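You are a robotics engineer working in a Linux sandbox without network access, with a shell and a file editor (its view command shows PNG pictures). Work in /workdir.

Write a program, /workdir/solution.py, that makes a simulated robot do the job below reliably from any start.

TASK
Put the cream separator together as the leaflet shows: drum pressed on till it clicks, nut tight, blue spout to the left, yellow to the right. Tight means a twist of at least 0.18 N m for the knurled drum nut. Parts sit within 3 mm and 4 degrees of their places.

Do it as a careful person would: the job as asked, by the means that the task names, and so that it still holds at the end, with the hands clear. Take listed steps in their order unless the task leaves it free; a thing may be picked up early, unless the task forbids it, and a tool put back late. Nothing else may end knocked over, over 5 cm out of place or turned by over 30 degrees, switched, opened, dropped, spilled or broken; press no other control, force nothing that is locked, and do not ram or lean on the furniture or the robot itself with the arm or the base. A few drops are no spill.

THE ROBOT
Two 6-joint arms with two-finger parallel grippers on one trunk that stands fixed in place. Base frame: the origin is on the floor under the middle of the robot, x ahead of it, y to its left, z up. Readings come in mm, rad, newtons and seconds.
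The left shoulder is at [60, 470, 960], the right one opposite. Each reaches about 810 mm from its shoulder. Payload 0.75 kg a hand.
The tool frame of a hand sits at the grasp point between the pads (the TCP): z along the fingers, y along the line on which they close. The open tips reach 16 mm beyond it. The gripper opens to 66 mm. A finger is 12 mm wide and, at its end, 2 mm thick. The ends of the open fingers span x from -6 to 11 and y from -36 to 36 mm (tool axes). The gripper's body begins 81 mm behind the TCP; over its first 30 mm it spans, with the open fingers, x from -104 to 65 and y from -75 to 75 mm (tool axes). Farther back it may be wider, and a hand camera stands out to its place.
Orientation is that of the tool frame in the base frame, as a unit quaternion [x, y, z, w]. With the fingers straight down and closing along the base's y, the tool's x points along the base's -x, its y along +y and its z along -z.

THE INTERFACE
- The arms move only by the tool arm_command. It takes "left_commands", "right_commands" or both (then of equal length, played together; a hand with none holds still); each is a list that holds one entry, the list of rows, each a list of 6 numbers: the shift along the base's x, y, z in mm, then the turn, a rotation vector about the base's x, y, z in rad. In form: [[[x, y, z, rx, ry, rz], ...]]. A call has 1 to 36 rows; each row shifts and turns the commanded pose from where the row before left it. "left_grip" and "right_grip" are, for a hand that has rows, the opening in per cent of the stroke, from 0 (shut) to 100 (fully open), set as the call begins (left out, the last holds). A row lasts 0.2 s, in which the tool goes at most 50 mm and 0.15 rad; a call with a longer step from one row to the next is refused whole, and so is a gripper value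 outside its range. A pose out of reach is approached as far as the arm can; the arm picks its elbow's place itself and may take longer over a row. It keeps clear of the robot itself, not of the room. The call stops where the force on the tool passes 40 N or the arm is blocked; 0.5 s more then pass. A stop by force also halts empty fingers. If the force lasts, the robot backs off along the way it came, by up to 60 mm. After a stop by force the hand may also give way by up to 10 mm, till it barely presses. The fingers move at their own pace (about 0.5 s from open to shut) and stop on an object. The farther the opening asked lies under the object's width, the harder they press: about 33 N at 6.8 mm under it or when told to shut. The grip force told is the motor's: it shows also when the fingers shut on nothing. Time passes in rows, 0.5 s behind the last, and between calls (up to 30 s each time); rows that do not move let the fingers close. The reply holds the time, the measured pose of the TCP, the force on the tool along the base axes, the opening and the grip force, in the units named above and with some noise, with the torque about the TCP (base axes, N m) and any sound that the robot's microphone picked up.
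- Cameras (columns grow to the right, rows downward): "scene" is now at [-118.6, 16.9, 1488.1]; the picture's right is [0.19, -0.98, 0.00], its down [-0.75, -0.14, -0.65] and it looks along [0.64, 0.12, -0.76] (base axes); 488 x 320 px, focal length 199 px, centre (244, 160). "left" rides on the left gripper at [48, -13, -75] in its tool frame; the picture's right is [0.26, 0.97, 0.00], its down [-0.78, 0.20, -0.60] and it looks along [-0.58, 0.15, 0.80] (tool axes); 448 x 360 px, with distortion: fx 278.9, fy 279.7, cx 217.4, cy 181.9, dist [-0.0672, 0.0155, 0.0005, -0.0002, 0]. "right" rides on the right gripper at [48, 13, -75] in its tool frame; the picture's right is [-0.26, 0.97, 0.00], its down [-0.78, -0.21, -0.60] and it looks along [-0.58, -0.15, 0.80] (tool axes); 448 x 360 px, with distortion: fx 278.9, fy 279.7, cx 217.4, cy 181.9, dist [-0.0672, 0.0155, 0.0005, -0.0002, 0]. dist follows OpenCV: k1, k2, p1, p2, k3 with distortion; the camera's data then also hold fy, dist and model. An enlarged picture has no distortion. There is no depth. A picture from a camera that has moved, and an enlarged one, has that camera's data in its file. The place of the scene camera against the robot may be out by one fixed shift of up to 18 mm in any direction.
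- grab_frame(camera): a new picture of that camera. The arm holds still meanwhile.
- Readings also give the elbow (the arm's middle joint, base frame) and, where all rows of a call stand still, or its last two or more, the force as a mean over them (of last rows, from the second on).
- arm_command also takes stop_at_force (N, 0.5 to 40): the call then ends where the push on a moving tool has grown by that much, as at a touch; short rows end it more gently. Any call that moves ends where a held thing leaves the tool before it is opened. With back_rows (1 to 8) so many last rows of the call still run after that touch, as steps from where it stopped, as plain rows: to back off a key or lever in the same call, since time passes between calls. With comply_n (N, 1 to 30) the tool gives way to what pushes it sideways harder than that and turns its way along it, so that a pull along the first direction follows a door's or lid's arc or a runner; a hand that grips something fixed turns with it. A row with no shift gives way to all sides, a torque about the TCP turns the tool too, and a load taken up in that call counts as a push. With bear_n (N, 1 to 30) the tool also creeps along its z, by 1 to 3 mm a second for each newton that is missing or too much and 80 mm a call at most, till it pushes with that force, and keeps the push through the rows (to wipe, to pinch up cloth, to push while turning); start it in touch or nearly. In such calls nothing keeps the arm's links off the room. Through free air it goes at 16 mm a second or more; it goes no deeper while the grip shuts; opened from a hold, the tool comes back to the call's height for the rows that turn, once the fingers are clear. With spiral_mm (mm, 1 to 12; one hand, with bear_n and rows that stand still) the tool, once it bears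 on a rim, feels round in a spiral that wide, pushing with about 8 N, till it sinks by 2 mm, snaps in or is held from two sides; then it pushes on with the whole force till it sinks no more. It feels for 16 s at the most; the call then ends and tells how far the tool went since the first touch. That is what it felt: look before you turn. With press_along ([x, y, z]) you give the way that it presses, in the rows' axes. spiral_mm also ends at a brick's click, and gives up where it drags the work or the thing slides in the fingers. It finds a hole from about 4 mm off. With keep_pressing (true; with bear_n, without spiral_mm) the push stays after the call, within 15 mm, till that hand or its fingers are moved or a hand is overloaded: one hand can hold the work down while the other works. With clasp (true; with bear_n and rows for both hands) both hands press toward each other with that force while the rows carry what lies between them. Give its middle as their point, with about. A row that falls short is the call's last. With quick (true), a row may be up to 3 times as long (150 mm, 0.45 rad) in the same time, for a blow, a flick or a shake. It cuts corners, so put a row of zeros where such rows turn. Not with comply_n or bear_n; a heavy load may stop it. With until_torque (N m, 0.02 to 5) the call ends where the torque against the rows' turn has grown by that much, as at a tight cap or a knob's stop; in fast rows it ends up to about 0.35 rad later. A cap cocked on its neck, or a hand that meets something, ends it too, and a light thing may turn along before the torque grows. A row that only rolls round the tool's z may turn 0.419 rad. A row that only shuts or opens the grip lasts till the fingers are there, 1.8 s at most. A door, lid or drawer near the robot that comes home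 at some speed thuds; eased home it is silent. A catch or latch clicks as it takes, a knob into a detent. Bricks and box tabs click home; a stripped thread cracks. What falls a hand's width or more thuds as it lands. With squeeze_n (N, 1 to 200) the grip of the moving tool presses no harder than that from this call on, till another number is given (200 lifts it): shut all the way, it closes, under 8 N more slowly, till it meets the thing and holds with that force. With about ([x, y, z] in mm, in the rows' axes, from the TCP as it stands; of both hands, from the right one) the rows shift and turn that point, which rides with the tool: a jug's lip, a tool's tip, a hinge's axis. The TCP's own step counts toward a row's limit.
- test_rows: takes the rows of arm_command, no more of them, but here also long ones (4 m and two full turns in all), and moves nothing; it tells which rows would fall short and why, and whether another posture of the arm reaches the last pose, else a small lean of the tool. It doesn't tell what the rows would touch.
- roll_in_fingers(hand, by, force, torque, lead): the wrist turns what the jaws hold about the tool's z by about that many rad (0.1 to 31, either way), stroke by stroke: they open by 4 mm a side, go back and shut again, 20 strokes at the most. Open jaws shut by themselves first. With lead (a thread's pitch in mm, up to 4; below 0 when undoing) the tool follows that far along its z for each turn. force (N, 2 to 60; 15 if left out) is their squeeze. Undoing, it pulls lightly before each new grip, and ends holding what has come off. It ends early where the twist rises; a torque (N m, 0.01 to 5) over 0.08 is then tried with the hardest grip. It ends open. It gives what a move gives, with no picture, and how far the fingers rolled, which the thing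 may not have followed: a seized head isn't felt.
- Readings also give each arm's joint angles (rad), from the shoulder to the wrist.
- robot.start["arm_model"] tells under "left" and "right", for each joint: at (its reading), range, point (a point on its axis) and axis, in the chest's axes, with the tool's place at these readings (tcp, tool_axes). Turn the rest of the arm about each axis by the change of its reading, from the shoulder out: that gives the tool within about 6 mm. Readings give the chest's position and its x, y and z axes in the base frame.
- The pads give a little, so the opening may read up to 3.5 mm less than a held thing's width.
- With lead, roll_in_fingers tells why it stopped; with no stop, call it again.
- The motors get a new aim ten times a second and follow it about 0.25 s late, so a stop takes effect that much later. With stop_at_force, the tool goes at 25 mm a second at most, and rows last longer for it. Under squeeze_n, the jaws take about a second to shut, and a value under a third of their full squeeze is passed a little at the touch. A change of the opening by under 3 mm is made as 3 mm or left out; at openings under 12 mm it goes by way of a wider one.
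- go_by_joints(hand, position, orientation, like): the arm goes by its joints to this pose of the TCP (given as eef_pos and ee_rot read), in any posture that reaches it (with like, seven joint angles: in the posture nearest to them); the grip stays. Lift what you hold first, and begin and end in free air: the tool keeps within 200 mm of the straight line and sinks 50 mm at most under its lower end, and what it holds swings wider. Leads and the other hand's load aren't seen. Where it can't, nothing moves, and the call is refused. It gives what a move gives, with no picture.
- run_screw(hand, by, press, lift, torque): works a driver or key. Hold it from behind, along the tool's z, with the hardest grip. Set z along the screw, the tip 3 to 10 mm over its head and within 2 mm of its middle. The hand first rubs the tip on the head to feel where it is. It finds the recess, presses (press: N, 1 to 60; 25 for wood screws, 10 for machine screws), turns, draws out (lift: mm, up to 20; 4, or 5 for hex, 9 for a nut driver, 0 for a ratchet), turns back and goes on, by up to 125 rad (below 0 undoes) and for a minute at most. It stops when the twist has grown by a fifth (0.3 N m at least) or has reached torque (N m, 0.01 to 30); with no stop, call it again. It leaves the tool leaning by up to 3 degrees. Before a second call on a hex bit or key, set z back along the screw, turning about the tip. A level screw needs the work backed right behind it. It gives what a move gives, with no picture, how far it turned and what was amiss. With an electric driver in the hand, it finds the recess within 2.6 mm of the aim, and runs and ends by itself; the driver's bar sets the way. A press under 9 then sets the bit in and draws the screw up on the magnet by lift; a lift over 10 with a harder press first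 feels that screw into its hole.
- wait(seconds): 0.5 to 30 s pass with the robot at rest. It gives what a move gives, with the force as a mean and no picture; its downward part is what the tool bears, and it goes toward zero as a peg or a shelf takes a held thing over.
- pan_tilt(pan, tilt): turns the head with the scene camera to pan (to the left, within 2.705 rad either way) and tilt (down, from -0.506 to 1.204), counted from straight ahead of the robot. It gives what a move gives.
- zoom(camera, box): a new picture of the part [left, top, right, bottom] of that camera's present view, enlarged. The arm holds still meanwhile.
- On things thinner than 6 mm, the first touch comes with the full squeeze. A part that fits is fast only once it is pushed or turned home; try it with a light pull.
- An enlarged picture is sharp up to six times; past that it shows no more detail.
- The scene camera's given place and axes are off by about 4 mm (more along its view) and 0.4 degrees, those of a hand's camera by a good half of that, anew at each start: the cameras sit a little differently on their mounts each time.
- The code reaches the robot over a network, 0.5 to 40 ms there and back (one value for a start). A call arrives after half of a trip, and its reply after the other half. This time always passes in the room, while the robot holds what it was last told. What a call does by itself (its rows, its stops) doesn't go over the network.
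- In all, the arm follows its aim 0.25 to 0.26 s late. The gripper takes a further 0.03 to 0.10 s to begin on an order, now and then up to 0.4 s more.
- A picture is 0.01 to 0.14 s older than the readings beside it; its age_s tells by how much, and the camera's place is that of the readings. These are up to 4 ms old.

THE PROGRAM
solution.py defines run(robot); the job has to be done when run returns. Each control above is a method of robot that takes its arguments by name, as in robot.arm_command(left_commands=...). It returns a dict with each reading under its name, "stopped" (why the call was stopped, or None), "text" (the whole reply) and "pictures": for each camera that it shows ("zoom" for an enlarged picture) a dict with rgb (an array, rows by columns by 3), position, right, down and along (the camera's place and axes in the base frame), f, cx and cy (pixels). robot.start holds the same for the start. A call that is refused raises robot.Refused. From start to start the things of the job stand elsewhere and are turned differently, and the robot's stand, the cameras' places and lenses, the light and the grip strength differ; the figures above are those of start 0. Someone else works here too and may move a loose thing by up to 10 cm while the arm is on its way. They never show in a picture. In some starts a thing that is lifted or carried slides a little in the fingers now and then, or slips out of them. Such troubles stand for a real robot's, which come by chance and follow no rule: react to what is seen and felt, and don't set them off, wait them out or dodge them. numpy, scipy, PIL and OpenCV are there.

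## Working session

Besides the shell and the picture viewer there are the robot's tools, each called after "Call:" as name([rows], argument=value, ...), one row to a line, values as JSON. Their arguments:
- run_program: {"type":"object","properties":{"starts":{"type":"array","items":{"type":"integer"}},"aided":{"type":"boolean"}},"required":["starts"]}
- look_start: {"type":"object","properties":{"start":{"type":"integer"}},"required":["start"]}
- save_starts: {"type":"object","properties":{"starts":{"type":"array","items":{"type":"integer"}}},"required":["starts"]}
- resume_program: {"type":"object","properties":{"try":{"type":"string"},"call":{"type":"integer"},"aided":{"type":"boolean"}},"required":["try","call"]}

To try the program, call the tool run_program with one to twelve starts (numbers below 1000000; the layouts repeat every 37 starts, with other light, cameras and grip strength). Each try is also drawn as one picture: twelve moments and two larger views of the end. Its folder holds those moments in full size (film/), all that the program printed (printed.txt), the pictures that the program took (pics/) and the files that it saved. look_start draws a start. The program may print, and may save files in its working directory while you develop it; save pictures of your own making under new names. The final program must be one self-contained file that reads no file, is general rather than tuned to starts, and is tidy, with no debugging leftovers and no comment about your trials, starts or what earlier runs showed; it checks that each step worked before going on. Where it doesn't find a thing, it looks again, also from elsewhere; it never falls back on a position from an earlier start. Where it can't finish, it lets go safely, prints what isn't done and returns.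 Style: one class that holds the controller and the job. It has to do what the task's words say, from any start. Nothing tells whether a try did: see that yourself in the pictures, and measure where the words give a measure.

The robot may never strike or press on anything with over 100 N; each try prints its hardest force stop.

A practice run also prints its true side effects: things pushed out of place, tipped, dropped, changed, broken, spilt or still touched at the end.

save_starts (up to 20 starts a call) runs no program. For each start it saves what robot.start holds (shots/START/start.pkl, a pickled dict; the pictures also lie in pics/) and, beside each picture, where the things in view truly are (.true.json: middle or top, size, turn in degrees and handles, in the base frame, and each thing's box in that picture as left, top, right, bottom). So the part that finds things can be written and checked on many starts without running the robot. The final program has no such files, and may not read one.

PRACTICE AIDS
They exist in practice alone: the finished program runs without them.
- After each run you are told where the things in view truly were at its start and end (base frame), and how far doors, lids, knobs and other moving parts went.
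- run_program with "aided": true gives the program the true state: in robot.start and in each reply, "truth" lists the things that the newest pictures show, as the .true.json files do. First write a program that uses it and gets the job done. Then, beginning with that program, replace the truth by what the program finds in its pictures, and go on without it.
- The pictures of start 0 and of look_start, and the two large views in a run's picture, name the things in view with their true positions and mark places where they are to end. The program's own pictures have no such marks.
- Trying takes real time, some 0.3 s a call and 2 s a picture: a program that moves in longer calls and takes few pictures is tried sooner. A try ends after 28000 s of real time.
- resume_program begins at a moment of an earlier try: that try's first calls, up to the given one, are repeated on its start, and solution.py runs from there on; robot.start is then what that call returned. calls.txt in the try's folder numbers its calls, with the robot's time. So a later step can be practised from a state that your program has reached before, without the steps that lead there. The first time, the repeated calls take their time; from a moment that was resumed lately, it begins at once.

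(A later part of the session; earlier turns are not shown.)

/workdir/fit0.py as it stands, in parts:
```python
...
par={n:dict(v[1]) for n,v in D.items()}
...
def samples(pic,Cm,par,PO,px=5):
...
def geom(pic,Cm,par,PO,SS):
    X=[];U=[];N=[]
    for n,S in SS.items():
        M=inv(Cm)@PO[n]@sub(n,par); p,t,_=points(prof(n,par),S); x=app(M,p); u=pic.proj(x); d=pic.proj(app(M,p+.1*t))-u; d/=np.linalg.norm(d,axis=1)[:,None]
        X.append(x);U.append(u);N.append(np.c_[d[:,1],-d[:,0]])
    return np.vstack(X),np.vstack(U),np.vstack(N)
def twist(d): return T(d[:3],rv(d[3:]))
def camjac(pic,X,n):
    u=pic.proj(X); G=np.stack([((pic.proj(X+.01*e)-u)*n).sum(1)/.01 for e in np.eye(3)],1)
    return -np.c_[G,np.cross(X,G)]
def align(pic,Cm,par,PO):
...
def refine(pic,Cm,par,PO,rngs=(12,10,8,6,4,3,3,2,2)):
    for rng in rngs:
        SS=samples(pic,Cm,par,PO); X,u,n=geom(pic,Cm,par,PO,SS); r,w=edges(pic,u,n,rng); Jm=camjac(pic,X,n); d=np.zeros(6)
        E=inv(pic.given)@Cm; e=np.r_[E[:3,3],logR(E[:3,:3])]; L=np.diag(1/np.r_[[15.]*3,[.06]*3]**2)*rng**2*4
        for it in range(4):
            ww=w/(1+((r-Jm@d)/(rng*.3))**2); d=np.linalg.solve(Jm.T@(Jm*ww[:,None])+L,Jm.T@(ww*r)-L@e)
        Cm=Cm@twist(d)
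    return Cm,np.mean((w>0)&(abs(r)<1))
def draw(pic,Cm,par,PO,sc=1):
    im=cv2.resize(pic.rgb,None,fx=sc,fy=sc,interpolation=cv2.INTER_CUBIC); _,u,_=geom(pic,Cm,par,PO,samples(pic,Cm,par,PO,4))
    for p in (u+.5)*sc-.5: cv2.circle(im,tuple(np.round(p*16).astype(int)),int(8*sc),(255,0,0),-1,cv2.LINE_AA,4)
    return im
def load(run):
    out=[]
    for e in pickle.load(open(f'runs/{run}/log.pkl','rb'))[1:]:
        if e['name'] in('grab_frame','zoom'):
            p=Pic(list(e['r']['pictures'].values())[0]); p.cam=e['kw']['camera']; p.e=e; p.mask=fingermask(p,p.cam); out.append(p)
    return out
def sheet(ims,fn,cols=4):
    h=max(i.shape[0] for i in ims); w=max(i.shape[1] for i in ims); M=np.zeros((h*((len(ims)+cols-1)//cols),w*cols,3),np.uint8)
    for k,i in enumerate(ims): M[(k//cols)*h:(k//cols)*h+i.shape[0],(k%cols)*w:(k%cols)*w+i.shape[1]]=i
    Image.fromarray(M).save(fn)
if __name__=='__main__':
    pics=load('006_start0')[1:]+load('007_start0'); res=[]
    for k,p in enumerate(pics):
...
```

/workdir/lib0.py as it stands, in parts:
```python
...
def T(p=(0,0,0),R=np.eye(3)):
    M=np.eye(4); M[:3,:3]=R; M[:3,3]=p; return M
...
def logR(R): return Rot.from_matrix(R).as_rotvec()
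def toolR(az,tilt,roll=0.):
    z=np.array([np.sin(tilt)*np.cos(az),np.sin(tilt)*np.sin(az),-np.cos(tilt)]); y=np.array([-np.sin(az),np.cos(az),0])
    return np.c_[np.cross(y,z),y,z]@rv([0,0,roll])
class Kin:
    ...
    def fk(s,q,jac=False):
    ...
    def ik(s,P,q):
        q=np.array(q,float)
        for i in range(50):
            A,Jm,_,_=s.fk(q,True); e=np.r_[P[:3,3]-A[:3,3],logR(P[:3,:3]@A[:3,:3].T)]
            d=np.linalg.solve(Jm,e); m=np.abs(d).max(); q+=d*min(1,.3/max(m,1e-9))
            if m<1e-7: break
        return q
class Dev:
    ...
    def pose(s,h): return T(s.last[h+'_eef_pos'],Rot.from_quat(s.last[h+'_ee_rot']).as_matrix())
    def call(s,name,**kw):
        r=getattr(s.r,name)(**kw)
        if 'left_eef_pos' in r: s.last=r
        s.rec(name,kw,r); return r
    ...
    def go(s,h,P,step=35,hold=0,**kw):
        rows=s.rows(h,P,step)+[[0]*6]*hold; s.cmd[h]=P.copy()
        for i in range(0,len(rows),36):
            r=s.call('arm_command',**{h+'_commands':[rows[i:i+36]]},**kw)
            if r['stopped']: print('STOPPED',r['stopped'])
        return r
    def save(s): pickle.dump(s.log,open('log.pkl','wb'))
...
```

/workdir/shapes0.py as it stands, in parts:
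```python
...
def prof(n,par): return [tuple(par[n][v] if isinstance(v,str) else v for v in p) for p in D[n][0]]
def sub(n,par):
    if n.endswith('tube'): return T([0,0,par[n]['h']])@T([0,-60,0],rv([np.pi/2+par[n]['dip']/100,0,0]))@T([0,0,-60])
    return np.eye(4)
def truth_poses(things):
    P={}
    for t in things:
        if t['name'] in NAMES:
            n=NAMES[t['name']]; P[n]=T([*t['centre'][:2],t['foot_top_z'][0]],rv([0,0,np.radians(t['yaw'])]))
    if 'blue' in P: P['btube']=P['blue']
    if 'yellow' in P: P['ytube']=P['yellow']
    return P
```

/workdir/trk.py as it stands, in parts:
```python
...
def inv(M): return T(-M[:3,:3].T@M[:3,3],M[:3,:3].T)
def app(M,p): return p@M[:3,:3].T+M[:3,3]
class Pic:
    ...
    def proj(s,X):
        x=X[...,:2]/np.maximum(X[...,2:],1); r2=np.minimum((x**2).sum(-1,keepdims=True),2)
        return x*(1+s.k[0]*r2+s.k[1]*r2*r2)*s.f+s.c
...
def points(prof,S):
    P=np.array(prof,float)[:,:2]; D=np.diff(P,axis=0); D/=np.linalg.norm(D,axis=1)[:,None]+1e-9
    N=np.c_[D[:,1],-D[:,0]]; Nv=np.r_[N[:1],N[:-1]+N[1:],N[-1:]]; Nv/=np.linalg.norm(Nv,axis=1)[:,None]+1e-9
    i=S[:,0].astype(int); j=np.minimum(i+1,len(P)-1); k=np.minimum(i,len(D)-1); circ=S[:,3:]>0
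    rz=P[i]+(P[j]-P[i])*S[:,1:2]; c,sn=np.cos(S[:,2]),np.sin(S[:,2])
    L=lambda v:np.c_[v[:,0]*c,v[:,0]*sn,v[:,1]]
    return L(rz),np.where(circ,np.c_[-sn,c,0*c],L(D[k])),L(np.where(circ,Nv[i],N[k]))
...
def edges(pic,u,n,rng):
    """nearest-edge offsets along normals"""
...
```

View /workdir/v/a.png

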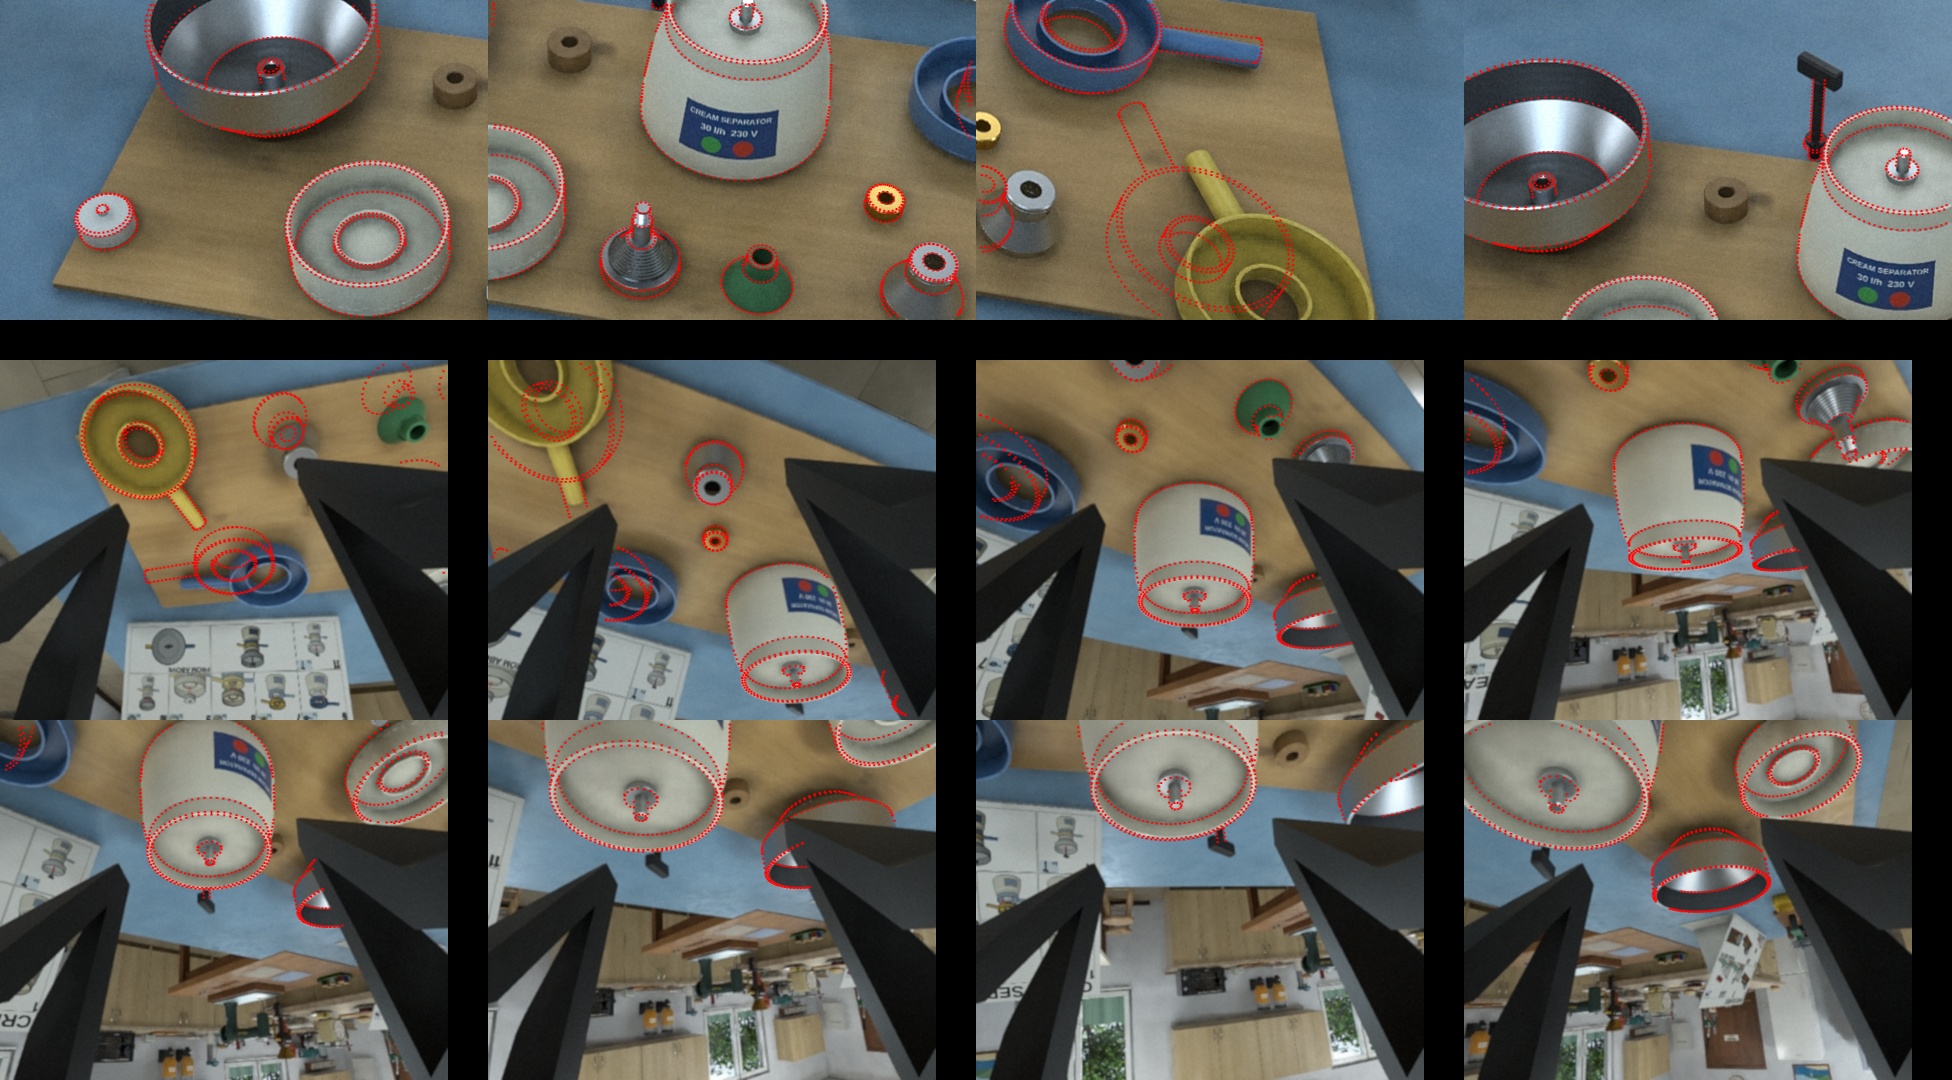

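```bash
cd /workdir; python3 - <<'E'
s=open('shapes0.py').read()
s=s.replace("    if 'blue' in P: P['btube']","    for n,o in(('blue',40.5),('yellow',33)):\n        if n in P: P[n]=P[n]@T([0,o,0])\n    if 'blue' in P: P['btube']")
open('shapes0.py','w').write(s)
E
cat > fit1.py <<'E'
from fit0 import *
import os
pics=load('006_start0')[1:]+load('007_start0')
if os.path.exists('bundle.pkl'):
    cams,par0,PO=pickle.load(open('bundle.pkl','rb'))
    for n in par:
        for k in par[n]: par[n][k]=par0.get(n,{}).get(k,par[n][k])
else:
    cams=[]
    for k,p in enumerate(pics):
        if p.e['name']=='zoom' and p.cam!='scene': Cm=p.given@inv(pics[k-1].given)@cams[-1]
        else: Cm=align(p,p.given,par,PO)
        cams.append(refine(p,Cm,par,PO)[0])
for a in sys.argv[1:]:
    n,k,v=a.split(':'); par[n][k]=float(v)
keys=[(n,k) for n in par for k in par[n]]; base=[n for n in PO if not n.endswith('tube')]; PO0=truth_poses(things)
nk=len(keys); ng=nk+3*len(base)
for rng in (6,5,4,3,3,2,2,2):
    H=np.eye(ng)*np.r_[[1/2.**2]*nk,[1/.15**2,1/.15**2,1/.005**2]*len(base)]*30; g=np.zeros(ng); st=[]
    for i,n in enumerate(base):
        E=inv(PO0[n])@PO[n]; g[nk+3*i:nk+3*i+3]=-np.diag(H)[nk+3*i:nk+3*i+3]*np.r_[E[:2,3],logR(E[:3,:3])[2]]
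    for p,Cm in zip(pics,cams):
        SS=samples(p,Cm,par,PO); X,u,n=geom(p,Cm,par,PO,SS); r,w=edges(p,u,n,rng); p.q=np.mean((w>0)&(abs(r)<1)); w=w/(1+(r/(rng*.25))**2)**2*(p.q>.4)
        Jc=camjac(p,X,n); Jg=np.zeros((len(r),ng)); o=0
        for m,S in SS.items():
            sl=slice(o,o+len(S)); o+=len(S)
            for k in par[m]:
                par[m][k]+=.01; x=app(inv(Cm)@PO[m]@sub(m,par),points(prof(m,par),S)[0]); par[m][k]-=.01
                Jg[sl,keys.index((m,k))]=((p.proj(x)-u[sl])*n[sl]).sum(1)/.01
            i=base.index({'btube':'blue','ytube':'yellow'}.get(m,m)); pl=app(sub(m,par),points(prof(m,par),S)[0])
            for j,e in enumerate(np.eye(6)[[0,1,5]]*[1e-2,1e-2,0,0,0,1e-4]):
                Jg[sl,nk+3*i+j]=((p.proj(app(inv(Cm)@PO[m]@twist(e),pl))-u[sl])*n[sl]).sum(1)/e.max()
        A=Jc.T@(Jc*w[:,None])+np.diag(1/np.r_[[3.]*3,[.01]*3]**2); B=Jc.T@(Jg*w[:,None]); b=Jc.T@(w*r); Ai=np.linalg.inv(A)
        H+=Jg.T@(Jg*w[:,None])-B.T@Ai@B; g+=Jg.T@(w*r)-B.T@Ai@b; st.append((Ai,B,b))
    d=np.linalg.solve(H,g)
    for (n,k),v in zip(keys,d): par[n][k]+=v
    for i,n in enumerate(base): v=d[nk+3*i:nk+3*i+3]; PO[n]=PO[n]@twist(np.r_[v[:2],0,0,0,v[2]])
    PO['btube']=PO['blue']; PO['ytube']=PO['yellow']
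    cams=[c@twist(Ai@(b-B@d)) for c,(Ai,B,b) in zip(cams,st)]
pickle.dump((cams,par,PO),open('bundle.pkl','wb'))
for n in par: print(n,' '.join(f'{k}={v:.1f}' for k,v in par[n].items()),(inv(PO0[n])@PO[n])[:2,3].round(2))
print(' '.join('%.2f'%p.q for p in pics))
Z=[(p,c) for p,c in zip(pics,cams) if p.e['name']=='zoom' and p.cam!='scene']
sheet([draw(*Z[i],par,PO)[::-1,::-1] for i in (0,3,5,6,8,10,14,16,18,19,22,23)],'v/a.png')
E
time python3 fit1.py
```

```text
motor r0=72.0 r1=76.0 z1=8.1 r2=75.1 z2=28.7 r3=68.8 z3=70.4 r4=65.0 z4=95.1 ro=60.1 zs=100.3 zt=117.8 ri=56.8 zf=100.3 rf=11.7 zg=105.9 rs=4.8 rs2=3.8 [-0.01 -0.  ]
drum zb=11.3 r1=24.1 r2=11.1 z2=33.9 rt=6.9 z3=55.7 rs=5.1 [-0.01 -0.  ]
cone r1=13.7 z1=20.0 rn=10.8 rh=7.1 [0. 0.]
cover zb=7.6 rn=17.3 z1=28.2 z2=42.9 rc=16.4 rh=7.1 [0. 0.]
nut r=14.4 z1=10.9 rc=13.4 rh=5.8 [0.   0.01]
blue rh=32.4 rs=53.2 zs=6.8 ri=56.5 zf=9.0 rw=33.4 zw=24.9 [-0.01 -0.02]
yellow rh=21.5 zh=7.1 rs=53.8 zs=6.8 ri=56.6 zf=9.7 rw=24.9 zw=22.4 [-0.   -0.01]
chamber rs=54.1 zs=6.5 ri=56.8 zf=10.9 rw=25.8 zw=21.8 rh=24.0 [0. 0.]
float r=21.5 z1=16.0 rc=19.5 z2=18.0 rk=4.0 [0. 0.]
bowl rs=53.4 zs=5.6 r1=58.3 z2=42.5 ri=88.2 z3=43.4 rf=56.9 zf=10.5 rb=11.0 zb=27.9 rh=7.3 [-0.   -0.01]
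stopper rt=5.3 z1=14.2 z2=17.1 rs=4.4 [0. 0.]
btube r=9.6 h=17.8 dip=1.7 [-0.01 -0.02]
ytube r=9.6 h=16.1 dip=1.1 [-0.   -0.01]
0.80 0.86 0.80 0.87 0.80 0.77 0.82 0.77 0.83 0.76 0.87 0.75 0.81 0.68 0.83 0.77 0.84 0.84 0.71 0.79 0.78 0.80 0.82 0.83 0.84 0.81 0.80 0.79 0.81 0.81 0.74 0.90 0.85 0.83 0.83 0.86 0.82 0.81 0.67 0.75 0.53 0.31 0.58 0.50 0.67 0.61 0.78 0.66 0.76 0.82 0.50 0.57 0.82 0.62 0.25 0.21 0.64 0.66 0.60 0.68 0.71 0.69 0.23 0.14 0.67 0.74 0.79 0.76 0.78 0.70 0.78 0.75 0.84 0.76 0.80 0.84 0.83 0.89 0.87 0.63 0.86 0.80 0.70 0.82 0.87 0.83
real	0m51.717s
user	1m6.720s
sys	0m0.498s
```

View /workdir/v/a.png

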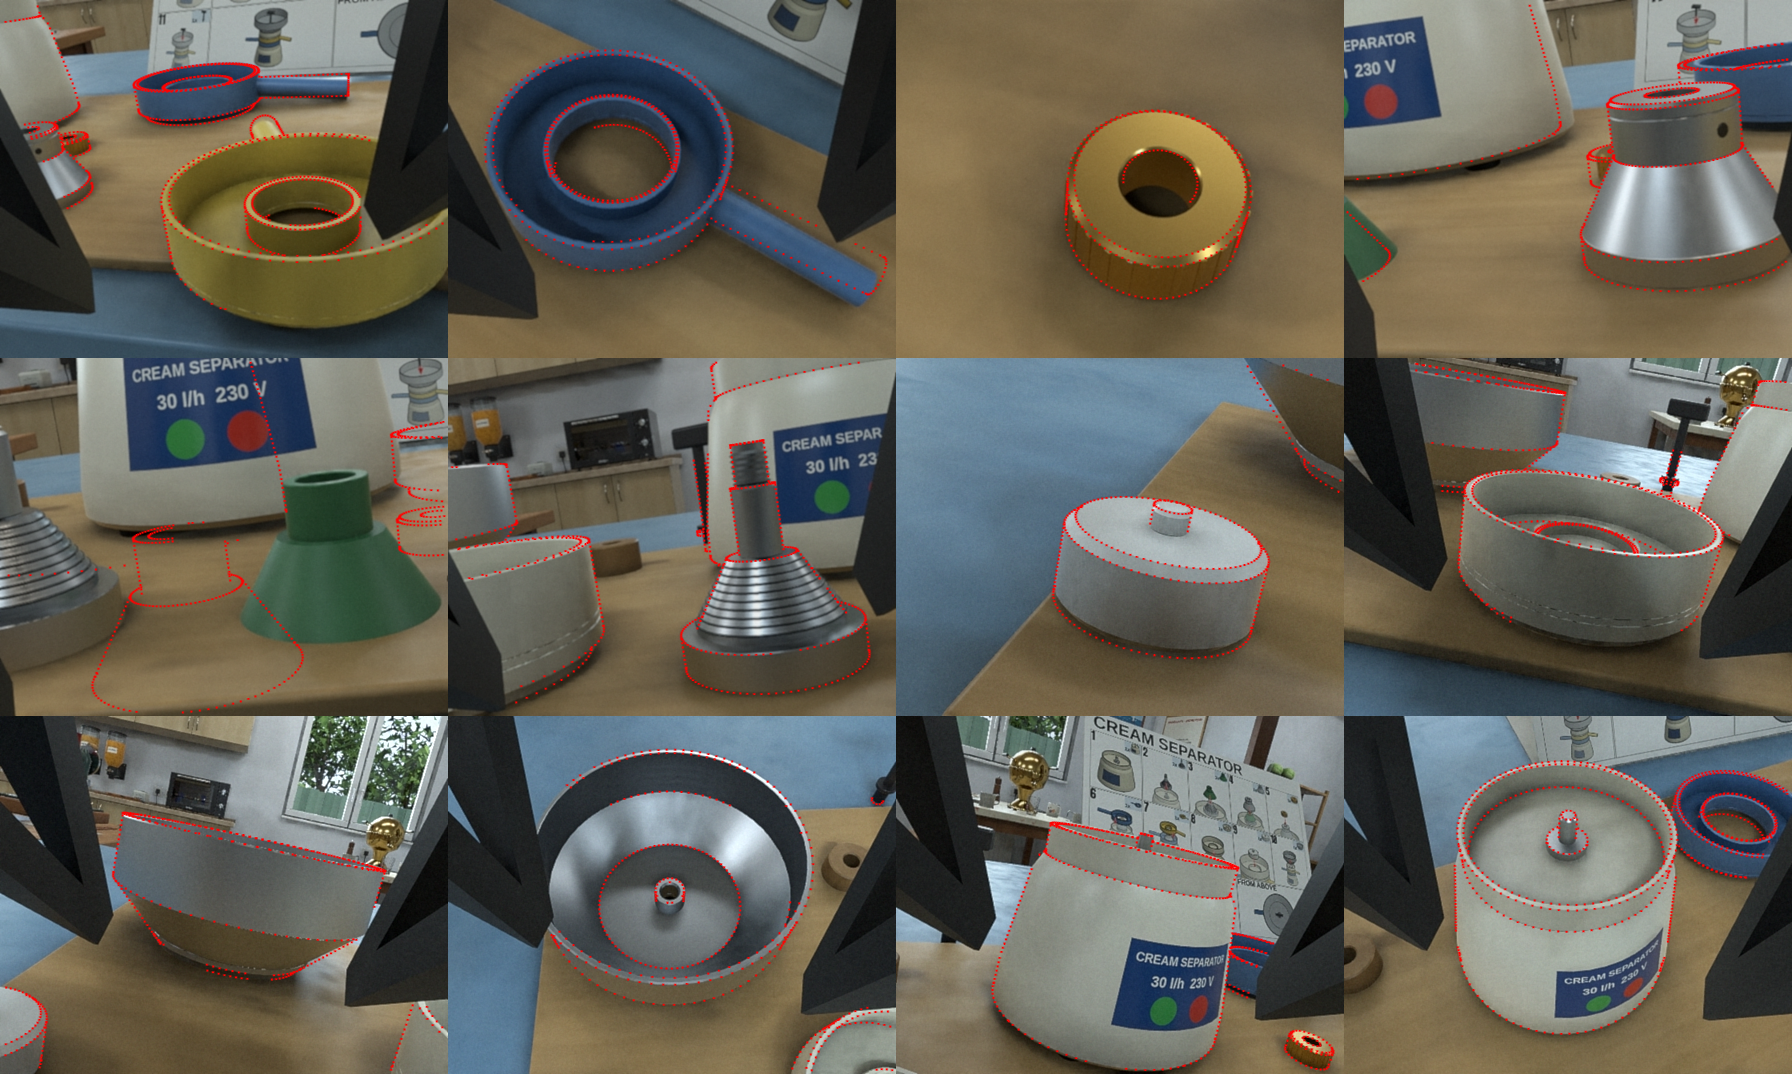

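```bash
cd /workdir; cat > arm0.py <<'E'
from fit0 import *
from lib0 import Kin
from scipy.optimize import least_squares
np.set_printoptions(linewidth=200,suppress=True,precision=2)
pics=load('006_start0')[1:]+load('007_start0'); cams,par,PO=pickle.load(open('bundle.pkl','rb'))
st=pickle.load(open('runs/006_start0/log.pkl','rb'))[0]['r']
def torque(K,q):
    A,Jm,ax,pt=K.fk(q,True); hand=A[:3,3]-110*A[:3,2]
    ms=[(.8,(pt[1]+pt[2])/2,1),(.5,pt[3]*.6+pt[2]*.4,2),(.4,pt[4]*.7+pt[3]*.3,3),(.7,hand,5)]
    return np.array([sum(np.cross(p-pt[j],[0,0,-9.81*m])@ax[j] for m,p,l in ms if l>=j) for j in range(6)])/1000
for h in('right','left'):
    K=Kin(st['arm_model'][h],np.array(st['chest position'])); data=[]
    for k,(p,c) in enumerate(zip(pics,cams)):
        if p.cam==h and k<38:
            s=p.e['state']; q=np.array(s[h+'_joint angles'])[[0,1,3,4,5,6]]; P=T(s[h+'_eef_pos'],Rot.from_quat(s[h+'_ee_rot']).as_matrix())
            A=K.fk(q); q2=K.ik(P,q); data.append((q2,inv(P)@p.given,c,P,torque(K,q2),(A[:3,3]-P[:3,3]),q2-q,p.given))
    print(h,'fk err',np.abs([d[5] for d in data]).max(0),np.degrees(np.abs([d[6] for d in data]).max(0)))
    print('mount',np.mean([d[1][:3] for d in data],0).round(4).tolist(),np.std([d[1][:3,3] for d in data],0))
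    def res(x,mode):
        o=[]
        for q,M,c,P,tau,_,_,G in data:
            dq=x[:6]+(x[12:18]*tau if mode>=1 else 0)+(x[18:24]*np.tanh(tau/.1) if mode>=2 else 0)
            E=inv(K.fk(q+dq)@M@twist(x[6:12]))@c; o.append(np.r_[E[:3,3],np.degrees(logR(E[:3,:3]))*4])
        return np.r_[np.ravel(o),x[:6]/.05,x[6:9]/2,x[9:12]/.005,x[12:18]/.02,x[18:]/.02]
    for mode in(0,1,2):
        x=least_squares(res,np.zeros(24),args=(mode,),loss='soft_l1',x_scale=.01).x; r=res(x,mode)[:-24].reshape(-1,6)
        print(mode,'off',np.degrees(x[:6]),'mount',x[6:9],np.degrees(x[9:12]),'c',np.degrees(x[12:18]),'b',np.degrees(x[18:]),'\n   rms',np.sqrt((r**2).mean(0))/[1,1,1,4,4,4])
    for d,rr in zip(data,r):
        Tt=d[2]@inv(d[1]); print(np.degrees(d[0]).round(),d[4][1:5],'tcp',(Tt[:3,3]-d[3][:3,3]).round(1),np.degrees(logR(d[3][:3,:3].T@Tt[:3,:3])).round(1),(rr/[1,1,1,4,4,4]).round(1))
E
python3 arm0.py
```

```text
right fk err [0.58 0.64 0.53] [0.11 0.13 0.22 0.11 0.29 0.19]
mount [[-0.2552, -0.7764, -0.5762, 47.4323], [0.9669, -0.205, -0.1521, 12.3266], [-0.0, -0.5959, 0.8031, -76.1346]] [0.35 0.23 0.16]
0 off [ 1.94  0.09  0.29 -4.55 -1.62 -0.9 ] mount [ 4.34 -1.53 -0.59] [ 0.17 -0.07 -0.11] c [0. 0. 0. 0. 0. 0.] b [0. 0. 0. 0. 0. 0.] 
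   rms [2.35 2.3  1.15 0.4  0.3  0.37]
1 off [ 1.92 -0.59  0.9  -4.54 -1.67 -0.94] mount [ 4.61 -1.18 -0.44] [ 0.21 -0.09 -0.13] c [-0.    0.09 -0.14 -0.31 -0.18 -0.  ] b [0. 0. 0. 0. 0. 0.] 
   rms [2.33 2.35 0.83 0.37 0.3  0.36]
2 off [ 1.92 -0.51  0.76 -4.56 -1.71 -0.93] mount [ 4.57 -1.16 -0.52] [ 0.24 -0.09 -0.13] c [-0.    0.09 -0.13  0.08  0.03 -0.  ] b [ 0.   -0.08  0.12 -0.16 -0.07 -0.02] 
   rms [2.33 2.35 0.84 0.37 0.3  0.36]
[45.  4. 97.  0. 80. 45.] [ 5.22  3.64 -0.01 -0.  ] tcp [ 2.2  6.7 -1.9] [ 2.2 -4.  -3.8] [ 0.6 -2.4 -1.2 -0.1  0.   0. ]
[47. 16. 90.  1. 74. 17.] [ 6.29  3.56 -0.01 -0.01] tcp [-0.3  7.4 -2.9] [ 3.9 -2.4 -4.1] [ 1.6 -0.8  0.2 -0.1 -0.1  0.1]
[47. 20. 86.  1. 61.  2.] [ 6.83  3.72 -0.01  0.15] tcp [-3.   8.5 -2. ] [ 3.7 -1.2 -5.2] [ 0.5 -0.2  0.7  0.  -0.1 -0.1]
[ 43.  14. 106.   6.  27.  -6.] [ 6.08  3.56 -0.02  0.34] tcp [-8.3 11.  -1.4] [ 1.5 -1.1 -6.9] [-0.5 -1.6  0.4 -0.2 -0.1 -0.4]
[46. 25. 70.  1. 61.  1.] [ 7.5   3.94 -0.01  0.25] tcp [-4.2  9.4 -1.5] [ 3.4 -1.1 -5.1] [-0.3 -0.4  0.1 -0.  -0.1 -0.2]
[48. 34. 63. -1. 49.  3.] [8.27 4.02 0.01 0.34] tcp [-7.1 11.3 -0.9] [ 2.6 -1.2 -5.7] [-1.1  0.  -0.  -0.  -0.1 -0.2]
[ 54.  37.  57. -21.  58.  40.] [8.49 3.99 0.19 0.27] tcp [-5.6 14.6  3. ] [ 1.5 -3.1 -5.3] [-0.4  0.2  0.1  0.1 -0.3 -0.3]
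[ 43.  37.  58.  20.  56. -33.] [ 8.48  4.   -0.17  0.28] tcp [-6.8  8.  -5.9] [ 3.   1.2 -5.2] [-1.6  0.1  0.3 -0.1  0.  -0.3]
[ 29.  22.  83.   1.  78. -61.] [ 6.82  3.56 -0.01 -0.03] tcp [-1.5  3.8 -0.9] [ 3.2  3.9 -3.9] [0.8 3.6 0.1 0.3 0.1 0.1]
[29. 20. 85.  0. 75. 59.] [ 6.67  3.57 -0.   -0.  ] tcp [3.2 0.3 2.4] [-0.6 -3.2 -3.8] [-7.9  6.7 -1.8  1.4  1.   1.3]
[57. 31. 76.  0. 73. 58.] [ 7.58  3.55 -0.   -0.  ] tcp [ 0.1  9.1 -3.5] [ 1.4 -4.3 -4.3] [ 0.2 -0.9  0.4 -0.2  0.  -0. ]
[57. 32. 74.  1. 74. -3.] [ 7.66  3.55 -0.01 -0.01] tcp [-1.8  8.3 -3.3] [ 4.3 -0.4 -4. ] [0.2 3.  1.8 0.4 0.  0.2]
[ 57.  49.  45.   0. 106.  -3.] [ 8.7   3.48 -0.   -0.22] tcp [-1.6  7.8 -4.7] [ 4.8 -0.5 -1.6] [-0.5  3.1  0.4  0.1  0.3  0.3]
[ 35.  -4. 126.   1.  58.   5.] [ 3.87  3.13 -0.01 -0.  ] tcp [ 0.3  5.6 -1.6] [ 4.1 -1.4 -5.2] [ 3.7 -0.4 -0.1  0.  -0.4 -0. ]
[ 22.  33.  64.   8.  77. -39.] [ 7.92  3.74 -0.08  0.06] tcp [-2.5  5.9 -2.7] [ 4.   2.1 -3.9] [ 0.5  1.2 -1.5 -0.  -0.  -0.1]
[ 34.  -2.  85.   2. 112.   4.] [ 4.5   3.52 -0.02 -0.16] tcp [ 1.6  4.8 -3.2] [ 4.4 -1.4 -1.2] [ 2.7 -0.2 -0.3  0.1  0.2  0.1]
[45.  4. 95.  1. 80. 44.] [ 5.28  3.67 -0.01  0.01] tcp [ 2.   6.  -2.2] [ 2.1 -4.  -3.8] [-0.5 -2.5 -0.8 -0.1  0.1  0.1]
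left fk err [0.77 0.54 0.58] [0.1  0.08 0.18 0.16 0.14 0.14]
mount [[0.2568, -0.7757, -0.5765, 47.4298], [0.9665, 0.2062, 0.153, -12.9497], [0.0002, -0.5965, 0.8026, -74.4667]] [0.27 0.21 0.16]
0 off [-0.46 -0.14  0.38  1.23 -0.29  0.91] mount [ 0.15  0.08 -1.63] [-0.09 -0.05 -0.05] c [0. 0. 0. 0. 0. 0.] b [0. 0. 0. 0. 0. 0.] 
   rms [0.5  0.81 0.33 0.14 0.09 0.08]
1 off [-0.46 -0.05  0.1   1.21 -0.33  0.92] mount [ 0.15  0.3  -1.9 ] [-0.07 -0.05 -0.05] c [-0.   -0.01  0.09 -0.28 -0.5   0.  ] b [0. 0. 0. 0. 0. 0.] 
   rms [0.48 0.8  0.35 0.11 0.09 0.08]
2 off [-0.46 -0.04  0.06  1.21 -0.34  0.92] mount [ 0.15  0.3  -1.91] [-0.07 -0.05 -0.05] c [ 0.   -0.01  0.1  -0.16 -0.21  0.  ] b [ 0.   -0.01  0.01 -0.04 -0.09  0.  ] 
   rms [0.48 0.81 0.35 0.11 0.09 0.08]
[45.  5. 95.  0. 80. 45.] [ 5.3   3.65 -0.   -0.  ] tcp [-1.8 -0.7  0.7] [ 0.8  0.8 -1.6] [-0.5  0.4 -0.2  0.   0.1  0. ]
[47. 16. 90.  1. 74. 17.] [ 6.28  3.56 -0.01 -0.01] tcp [-2.1  0.8  0.4] [ 1.2  0.1 -1.8] [ 0.3 -0.6 -0.1 -0.1 -0.  -0.1]
[47. 20. 85.  0. 61.  2.] [ 6.85  3.72 -0.    0.15] tcp [-1.6  1.6  0.3] [ 1.  -0.2 -2. ] [-0.1 -0.5 -0.4 -0.   0.  -0. ]
[ 44.  14. 106.   3.  27.  -4.] [ 6.09  3.56 -0.01  0.34] tcp [0.1 3.1 0.5] [ 0.3 -0.4 -2.3] [ 0.2  0.1  0.2 -0.1 -0.1  0. ]
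[46. 25. 70.  0. 61.  1.] [ 7.52  3.94 -0.    0.25] tcp [-0.8  1.8  0.6] [ 1.  -0.2 -1.9] [ 0.1  0.2 -0.3  0.  -0.1 -0. ]
[48. 34. 63. -1. 50.  3.] [8.26 4.02 0.01 0.34] tcp [-0.2  2.3  0.3] [ 0.8 -0.1 -2.3] [-0.4  0.3  0.   0.1  0.1 -0.2]
[ 54.  38.  56. -21.  58.  40.] [8.51 3.99 0.19 0.26] tcp [-1.   2.3 -1.4] [ 0.6  0.3 -1.9] [ 0.4 -0.7 -0.2 -0.2  0.1 -0. ]
[ 43.  37.  58.  19.  56. -34.] [ 8.46  3.99 -0.17  0.28] tcp [-0.3  2.7  1.7] [ 0.6 -0.8 -1.9] [-0.8 -0.1 -0.8 -0.  -0.1  0.1]
[ 29.  21.  84.   1.  77. -61.] [ 6.75  3.56 -0.01 -0.02] tcp [-0.8  0.9  0.6] [ 0.6 -1.2 -1.7] [ 0.3 -0.1  0.  -0.   0.   0. ]
[29. 20. 85.  0. 76. 59.] [ 6.71  3.57 -0.   -0.01] tcp [-1.3  0.4  1.3] [ 1.   1.  -1.7] [ 0.8  1.4 -0.   0.2 -0.2 -0.2]
[57. 32. 74.  0. 74. 58.] [ 7.68  3.54 -0.   -0.01] tcp [-1.4  1.1  0.2] [ 0.7  0.9 -1.7] [ 0.7 -0.4  0.5  0.   0.   0. ]
[57. 32. 74.  1. 75. -3.] [ 7.69  3.55 -0.01 -0.01] tcp [-1.6  1.8  0. ] [ 1.1 -0.3 -1.7] [ 0.  -1.5  0.2 -0.1  0.   0.1]
[ 57.  50.  45.   0. 106.  -3.] [ 8.73  3.48 -0.   -0.22] tcp [-1.   1.7  0.9] [ 1.5 -0.1 -1. ] [ 0.6 -1.1  0.2  0.  -0.1 -0. ]
[ 35.  -4. 126.   1.  58.   5.] [ 3.93  3.12 -0.   -0.  ] tcp [-1.8 -0.2  0.2] [ 1.  -0.1 -2.1] [-0.1 -0.   0.7 -0.1  0.1 -0.1]
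[ 21.  32.  65.   7.  76. -40.] [ 7.86  3.75 -0.07  0.07] tcp [-0.5  0.7  1.4] [ 0.9 -0.7 -1.7] [-0.2  0.8  0.1  0.2  0.   0. ]
[ 34.  -2.  86.   2. 111.   4.] [ 4.53  3.52 -0.01 -0.16] tcp [-0.7 -1.9  1.6] [ 1.2  0.2 -1. ] [-0.8  1.6 -0.6  0.1  0.1  0.1]
[45.  5. 95.  0. 80. 44.] [ 5.3   3.66 -0.    0.01] tcp [-1.3 -0.6  0.7] [ 0.8  0.8 -1.6] [-0.5  0.8  0.1  0.   0.1  0.1]
```

```bash
cd /workdir; cat > arm1.py <<'E'
from fit0 import *
from lib0 import Kin
np.set_printoptions(linewidth=200,suppress=True,precision=2)
pics=load('006_start0')[1:]; cams,par,PO=pickle.load(open('bundle.pkl','rb'))
st=pickle.load(open('runs/006_start0/log.pkl','rb'))[0]['r']
def skew(v): return np.array([[0,-v[2],v[1]],[v[2],0,-v[0]],[-v[1],v[0],0]])
for h in('right','left'):
    K=Kin(st['arm_model'][h],np.array(st['chest position'])); data=[]
    for k,(p,c) in enumerate(zip(pics,cams)):
        if p.cam==h and not(h=='right' and k==13):
            s=p.e['state']; q=np.array(s[h+'_joint angles'])[[0,1,3,4,5,6]]; P=T(s[h+'_eef_pos'],Rot.from_quat(s[h+'_ee_rot']).as_matrix())
            Tt=c@inv(p.given)@P; A,Jm,ax,pt=K.fk(q,True)
            y=np.r_[Tt[:3,3]-P[:3,3],logR(Tt[:3,:3]@P[:3,:3].T)]
            R=P[:3,:3]; Z=np.zeros((3,3))
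            B={'off':(Jm,.04),'mp':(np.r_[R,Z],2.5),'mr':(np.r_[skew(p.given[:3,3]-P[:3,3])@R,R],.004),'base':(np.r_[np.eye(3),Z],5),
               'ponly':(np.r_[Jm[:3],np.zeros((3,6))],.04),'toolrot':(np.r_[Z,R],.04),'baserot':(np.r_[-skew(P[:3,3]-pt[1]),np.eye(3)],.02),'brot_tcp':(np.r_[Z,np.eye(3)],.04),
               'len':(np.r_[np.c_[(pt[2]-pt[1])/300,(pt[4]-pt[2])/300],np.zeros((3,2))],3)}
            data.append((y,B))
    W=np.tile([2,2,2,500,500,500],len(data)); Y=np.concatenate([d[0] for d in data])
    for use in (['off','mp','mr'],['off','mp','mr','base'],['off','mp','mr','ponly'],['off','mp','mr','ponly','base'],['off','mp','mr','toolrot'],['off','mp','mr','baserot'],['off','mp','mr','baserot','base'],['off','mp','mr','len']):
        A=np.vstack([np.hstack([d[1][u][0]*d[1][u][1] for u in use]) for d in data]); x=np.linalg.solve((A*W[:,None]**2).T@A+np.eye(A.shape[1]),(A*W[:,None]**2).T@Y); r=(Y-A@x).reshape(-1,6); r[:,3:]*=57.3
        o=0; s=''
        for u in use:
            n=data[0][1][u][0].shape[1]; sc=data[0][1][u][1]; s+=f' {u} {x[o:o+n]*sc*(57.3 if sc<1 else 1)}'; o+=n
        print(h,np.sqrt((r**2).mean(0)),s)
E
python3 arm1.py
```

```text
right [1.44 1.19 0.72 0.21 0.24 0.11]  off [ 1.91  0.2   0.2  -4.41 -1.61 -1.07] mp [ 0.51  5.07 -0.24] mr [ 0.18  0.14 -0.06]
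right [0.28 0.58 0.72 0.16 0.16 0.07]  off [ 1.29  0.21  0.1  -4.63 -1.44 -1.6 ] mp [ 0.25  1.87 -1.57] mr [-0.07  0.09 -0.03] base [-5.89  6.58 -1.61]
right [1.13 0.67 0.81 0.15 0.15 0.07]  off [ 1.2   0.06  0.06 -4.68 -1.32 -1.66] mp [-0.06  3.89 -0.62] mr [-0.12  0.16 -0.04] ponly [ 0.36  0.17  0.16  1.56 -0.21 -0.01]
right [0.28 0.42 0.68 0.15 0.15 0.07]  off [ 1.2   0.08  0.05 -4.68 -1.32 -1.67] mp [-0.07  2.11 -1.69] mr [-0.12  0.16 -0.02] ponly [ 0.09  0.12  0.09  0.55  0.11 -0.  ] base [-4.16  5.78 -1.53]
right [1.44 1.19 0.72 0.21 0.24 0.11]  off [ 1.9   0.2   0.2  -4.4  -1.62 -0.6 ] mp [ 0.69  4.76 -0.18] mr [-0.05  0.   -0.05] toolrot [ 0.24  0.14 -0.47]
right [1.13 1.12 0.56 0.14 0.17 0.1 ]  off [ 1.42  0.04  0.26 -3.94 -1.6  -1.23] mp [ 0.11  4.37 -0.29] mr [-0.09  0.13 -0.05] baserot [-0.59 -0.42  0.37]
right [0.27 0.52 0.31 0.14 0.11 0.05]  off [ 1.09 -0.17  0.16 -4.29 -1.37 -1.62] mp [ 0.13  1.93 -1.63] mr [-0.21  0.07 -0.03] baserot [-0.52 -0.12  0.24] base [-4.63  5.79 -2.11]
right [1.18 1.35 0.69 0.21 0.24 0.12]  off [ 1.89  0.09  0.53 -4.41 -1.78 -1.08] mp [0.73 5.23 0.07] mr [ 0.17  0.09 -0.06] len [1.47 0.26]
left [0.52 0.55 0.43 0.13 0.12 0.05]  off [-0.46 -0.13  0.34  1.21 -0.23  0.93] mp [ 0.91 -0.08 -1.27] mr [ 0.06 -0.12 -0.01]
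left [0.31 0.49 0.39 0.12 0.13 0.05]  off [-0.38  0.06  0.13  1.25 -0.25  1.  ] mp [ 0.63 -0.42 -0.85] mr [ 0.01 -0.09 -0.01] base [-0.22  1.74  0.78]
left [0.47 0.5  0.45 0.12 0.13 0.05]  off [-0.44 -0.1   0.02  1.22 -0.03  0.96] mp [ 0.52 -0.14 -1.46] mr [ 0.04 -0.06 -0.01] ponly [-0.01  0.06  0.18 -0.04  0.06 -0.  ]
left [0.31 0.4  0.39 0.12 0.13 0.05]  off [-0.44 -0.07 -0.    1.22 -0.03  0.96] mp [ 0.41 -0.5  -0.87] mr [ 0.04 -0.06 -0.  ] ponly [ 0.06  0.13  0.2   0.31 -0.15 -0.  ] base [0.67 2.16 1.23]
left [0.52 0.55 0.43 0.13 0.12 0.05]  off [-0.46 -0.13  0.33  1.21 -0.23  0.72] mp [ 0.76 -0.15 -1.36] mr [ 0.   -0.01 -0.  ] toolrot [ 0.06 -0.12 -0.22]
left [0.55 0.52 0.39 0.14 0.12 0.05]  off [-0.42 -0.09  0.35  1.26 -0.24  0.92] mp [ 0.88 -0.03 -1.27] mr [ 0.08 -0.12 -0.01] baserot [ 0.01 -0.08  0.05]
left [0.34 0.42 0.35 0.13 0.13 0.05]  off [-0.29  0.11  0.14  1.34 -0.24  1.  ] mp [ 0.59 -0.42 -0.86] mr [ 0.04 -0.08 -0.  ] baserot [ 0.03 -0.15  0.08] base [0.08 1.95 0.62]
left [0.4  0.47 0.46 0.13 0.12 0.05]  off [-0.45 -0.01  0.04  1.21 -0.1   0.95] mp [ 0.72  0.01 -1.47] mr [ 0.05 -0.09 -0.01] len [-1.04 -0.46]
```

```bash
cd /workdir
cat > solution.py <<'E'
import sys; sys.path.insert(0,'/workdir')
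from lib0 import *
def run(robot):
    d=Dev(robot); rad=np.radians
    d.go('left',T([200,520,1100],toolR(0,0))); d.go('right',T([250,-450,1100],toolR(0,0)))
    d.call('grab_frame',camera='scene')
    pic=d.log[-1]['r']['pictures']['scene']
    def px(P):
        v=np.array(P)-pic['position']; return np.array([v@pic['right'],v@pic['down']])/(v@pic['along'])*pic['f']+[pic['cx'],pic['cy']]
    C=np.array([380,200,1080.]); u=px(C); box=[int(u[0]-69),int(u[1]-45),int(u[0]+69),int(u[1]+45)]
    d.call('zoom',camera='scene',box=box)
    for az,tl,ro,g in [(0,0,0,100),(0,0,45,100),(0,0,90,100),(0,0,-90,100),(0,0,-45,100),(0,0,-135,100),(0,0,-180,100),(20,-40,-180,100),(20,-40,-90,100),(20,-40,0,100),(20,-40,90,100),(20,-40,45,100),(20,-40,-45,100),(20,50,0,100),(-70,80,0,100),(-70,80,90,100),(20,-40,0,0),(20,-40,-90,0)]:
        R=toolR(rad(az),rad(tl),rad(ro)); P=T(C+70*R[:,2],R)
        mid=d.cmd['left'].copy()
        r=d.go('left',P,hold=2,left_grip=g); print(az,tl,ro,r['left_eef_pos'],P[:3,3].round(),np.degrees(logR(d.pose('left')[:3,:3]@R.T)).round(1),r['left_joint angles'],r['left_gripper_width'])
        d.call('zoom',camera='scene',box=box)
    d.go('left',T([380,200,1000],toolR(0,0)))
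    for g in (0,15,30,50,75,100):
        r=d.go('left',d.cmd['left'],hold=4,left_grip=g); d.call('grab_frame',camera='left'); print(g,r['left_gripper_width'],r['left_grasp_force'])
    d.save()
E
```

```text
(no output)
```

Call:
run_program(starts=[0])

```text
start 0: the program ran to its end; ended at 65 s after 53 calls; force stops 0; side effects: none; picture: runs/008_start0/film.png
truly, at the start (base frame, mm): dividing cone middle [400.0, -12.0, 775.0], turned -90.0 degrees; drum cover middle [411.0, -130.0, 780.0], turned 51.0 degrees; skim milk spout middle [605.0, -215.0, 774.0], turned 0.0 degrees; cream spout middle [401.0, -286.0, 774.0], turned 107.0 degrees; float chamber middle [420.0, 197.0, 779.0], turned -90.0 degrees; milk float middle [408.0, 403.0, 769.0], turned 18.0 degrees; separator bowl middle [580.0, 323.0, 800.0], turned -90.0 degrees; milk stopper middle [695.0, 107.0, 802.0], turned -122.0 degrees; separator drum middle [400.0, 75.0, 792.0], turned -90.0 degrees; knurled drum nut middle [490.0, -100.0, 764.0], turned -90.0 degrees; separator motor middle [565.0, 25.0, 820.0], turned -90.0 degrees; dairy board middle [515.0, 25.0, 764.0], turned -90.0 degrees
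truly, at the end (base frame, mm): dividing cone middle [400.0, -12.0, 775.0], turned -90.0 degrees; drum cover middle [411.0, -130.0, 780.0], turned 51.0 degrees; skim milk spout middle [605.0, -215.0, 774.0], turned 0.0 degrees; cream spout middle [401.0, -286.0, 774.0], turned 107.0 degrees; float chamber middle [420.0, 197.0, 779.0], turned -90.0 degrees; milk float middle [408.0, 403.0, 769.0], turned 18.0 degrees; separator bowl middle [580.0, 323.0, 800.0], turned -90.0 degrees; milk stopper middle [695.0, 107.0, 802.0], turned -122.0 degrees; separator drum middle [400.0, 75.0, 792.0], turned -90.0 degrees; knurled drum nut middle [490.0, -100.0, 764.0], turned -90.0 degrees; separator motor middle [565.0, 25.0, 820.0], turned -90.0 degrees; dairy board middle [515.0, 25.0, 764.0], turned -90.0 degrees
0 0 0 [377.6, 201.9, 1006.8] [ 380.  200. 1010.] [0.  0.3 0. ] [0.698, 0.202, 0.0, 1.485, 0.005, 1.459, 0.698] 66.1
0 0 45 [377.6, 201.4, 1007.8] [ 380.  200. 1010.] [0.  1.  0.4] [0.696, 0.209, 0.0, 1.473, 0.012, 1.473, -0.084] 66.1
0 0 90 [377.6, 202.0, 1007.4] [ 380.  200. 1010.] [0.2 1.6 0.3] [0.693, 0.215, 0.0, 1.468, 0.016, 1.482, -0.874] 66.1
0 0 -90 [378.8, 203.2, 1006.6] [ 380.  200. 1010.] [ 1.5  0.4 -0.2] [0.705, 0.216, 0.0, 1.468, -0.016, 1.48, 2.274] 66.1
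0 0 -45 [380.3, 200.6, 1006.9] [ 380.  200. 1010.] [ 1.  -0.1  0.6] [0.707, 0.216, 0.0, 1.468, -0.014, 1.468, 1.503] 66.1
0 0 -135 [378.3, 202.7, 1008.0] [ 380.  200. 1010.] [ 2.1  1.  -0.4] [0.707, 0.223, 0.0, 1.454, -0.016, 1.501, 3.056] 66.1
0 0 -180 [378.0, 202.3, 1007.9] [ 380.  200. 1010.] [  1.2   1.9 -45.3] [0.705, 0.223, 0.0, 1.454, -0.01, 1.499, 3.056] 66.1
20 -40 -180 [374.1, 201.9, 1009.2] [ 338.  185. 1026.] [-11.4 -34.8 -59.8] [0.675, 0.255, 0.0, 1.407, 0.065, 1.576, 3.058] 66.1
20 -40 -90 [371.8, 200.8, 1009.3] [ 338.  185. 1026.] [-50.1 -38.6 -26.9] [0.34, 0.182, 0.0, 1.74, 0.866, 1.393, 1.162] 66.1
20 -40 0 [374.7, 201.8, 1011.3] [ 338.  185. 1026.] [-59.   10.1 -29.3] [0.37, 0.703, 0.0, 1.159, 0.99, 2.187, -0.066] 66.1
20 -40 90 [374.2, 201.3, 1010.8] [ 338.  185. 1026.] [11.2 41.  19.5] [0.374, 0.707, 0.0, 1.155, 0.988, 2.192, -0.075] 66.1
20 -40 45 [374.9, 198.9, 1003.9] [ 338.  185. 1026.] [-5.5 28.7 34.8] [0.302, 0.456, 0.0, 1.527, 1.009, 1.778, 0.459] 66.1
20 -40 -45 [373.6, 204.0, 1002.8] [ 338.  185. 1026.] [  5.8 -18.7  39.8] [0.517, 0.101, 0.0, 1.691, 0.412, 1.257, 2.196] 66.1
20 50 0 [467.0, 231.0, 1015.2] [ 430.  218. 1035.] [-42.6  -8.9  -7.3] [0.637, -0.056, 0.0, 2.136, -1.407, 0.255, 2.471] 66.1
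-70 80 0 [464.5, 221.9, 1018.7] [ 404.  135. 1068.] [-21.4  51.   55.9] [0.583, -0.066, 0.0, 2.166, -2.053, 0.089, 3.023] 66.1
-70 80 90 [465.0, 222.5, 1019.2] [ 404.  135. 1068.] [-88.5 113.8  64.2] [0.583, -0.066, 0.0, 2.169, -2.11, 0.096, 3.06] 66.1
20 -40 0 [465.4, 223.5, 1020.0] [ 338.  185. 1026.] [-17.2 -89.4  20.8] [0.583, -0.07, 0.0, 2.171, -2.124, 0.101, 3.07] 0.0
20 -40 -90 [462.8, 222.4, 1022.5] [ 338.  185. 1026.] [ 65.2 -29.  -62.4] [0.88, 0.78, 0.0, 0.899, -1.052, 2.066, 1.778] 0.0
0 0.0 25.8
15 9.9 0.0
30 20.1 0.1
50 33.1 0.0
75 49.0 0.0
100 66.1 0.0
```

```bash
cd /workdir; R=$(ls -d runs/* | tail -1); python3 - <<E
from PIL import Image
import glob,numpy as np
fs=sorted(glob.glob('$R/pics/*zoom.png'))[1:]
M=Image.new('RGB',(400*4,320*4))
for k,i in enumerate([0,1,2,3,5,6,7,8,9,10,11,13,14,15,16,17]):
    a=np.array(Image.open(fs[i]).convert('RGB'))[:,44:444]; a=(255*(a/255)**.55).astype(np.uint8)
    M.paste(Image.fromarray(a),((k%4)*400,(k//4)*320))
M.save('v/a.png')
E
```

```text
(no output)
```

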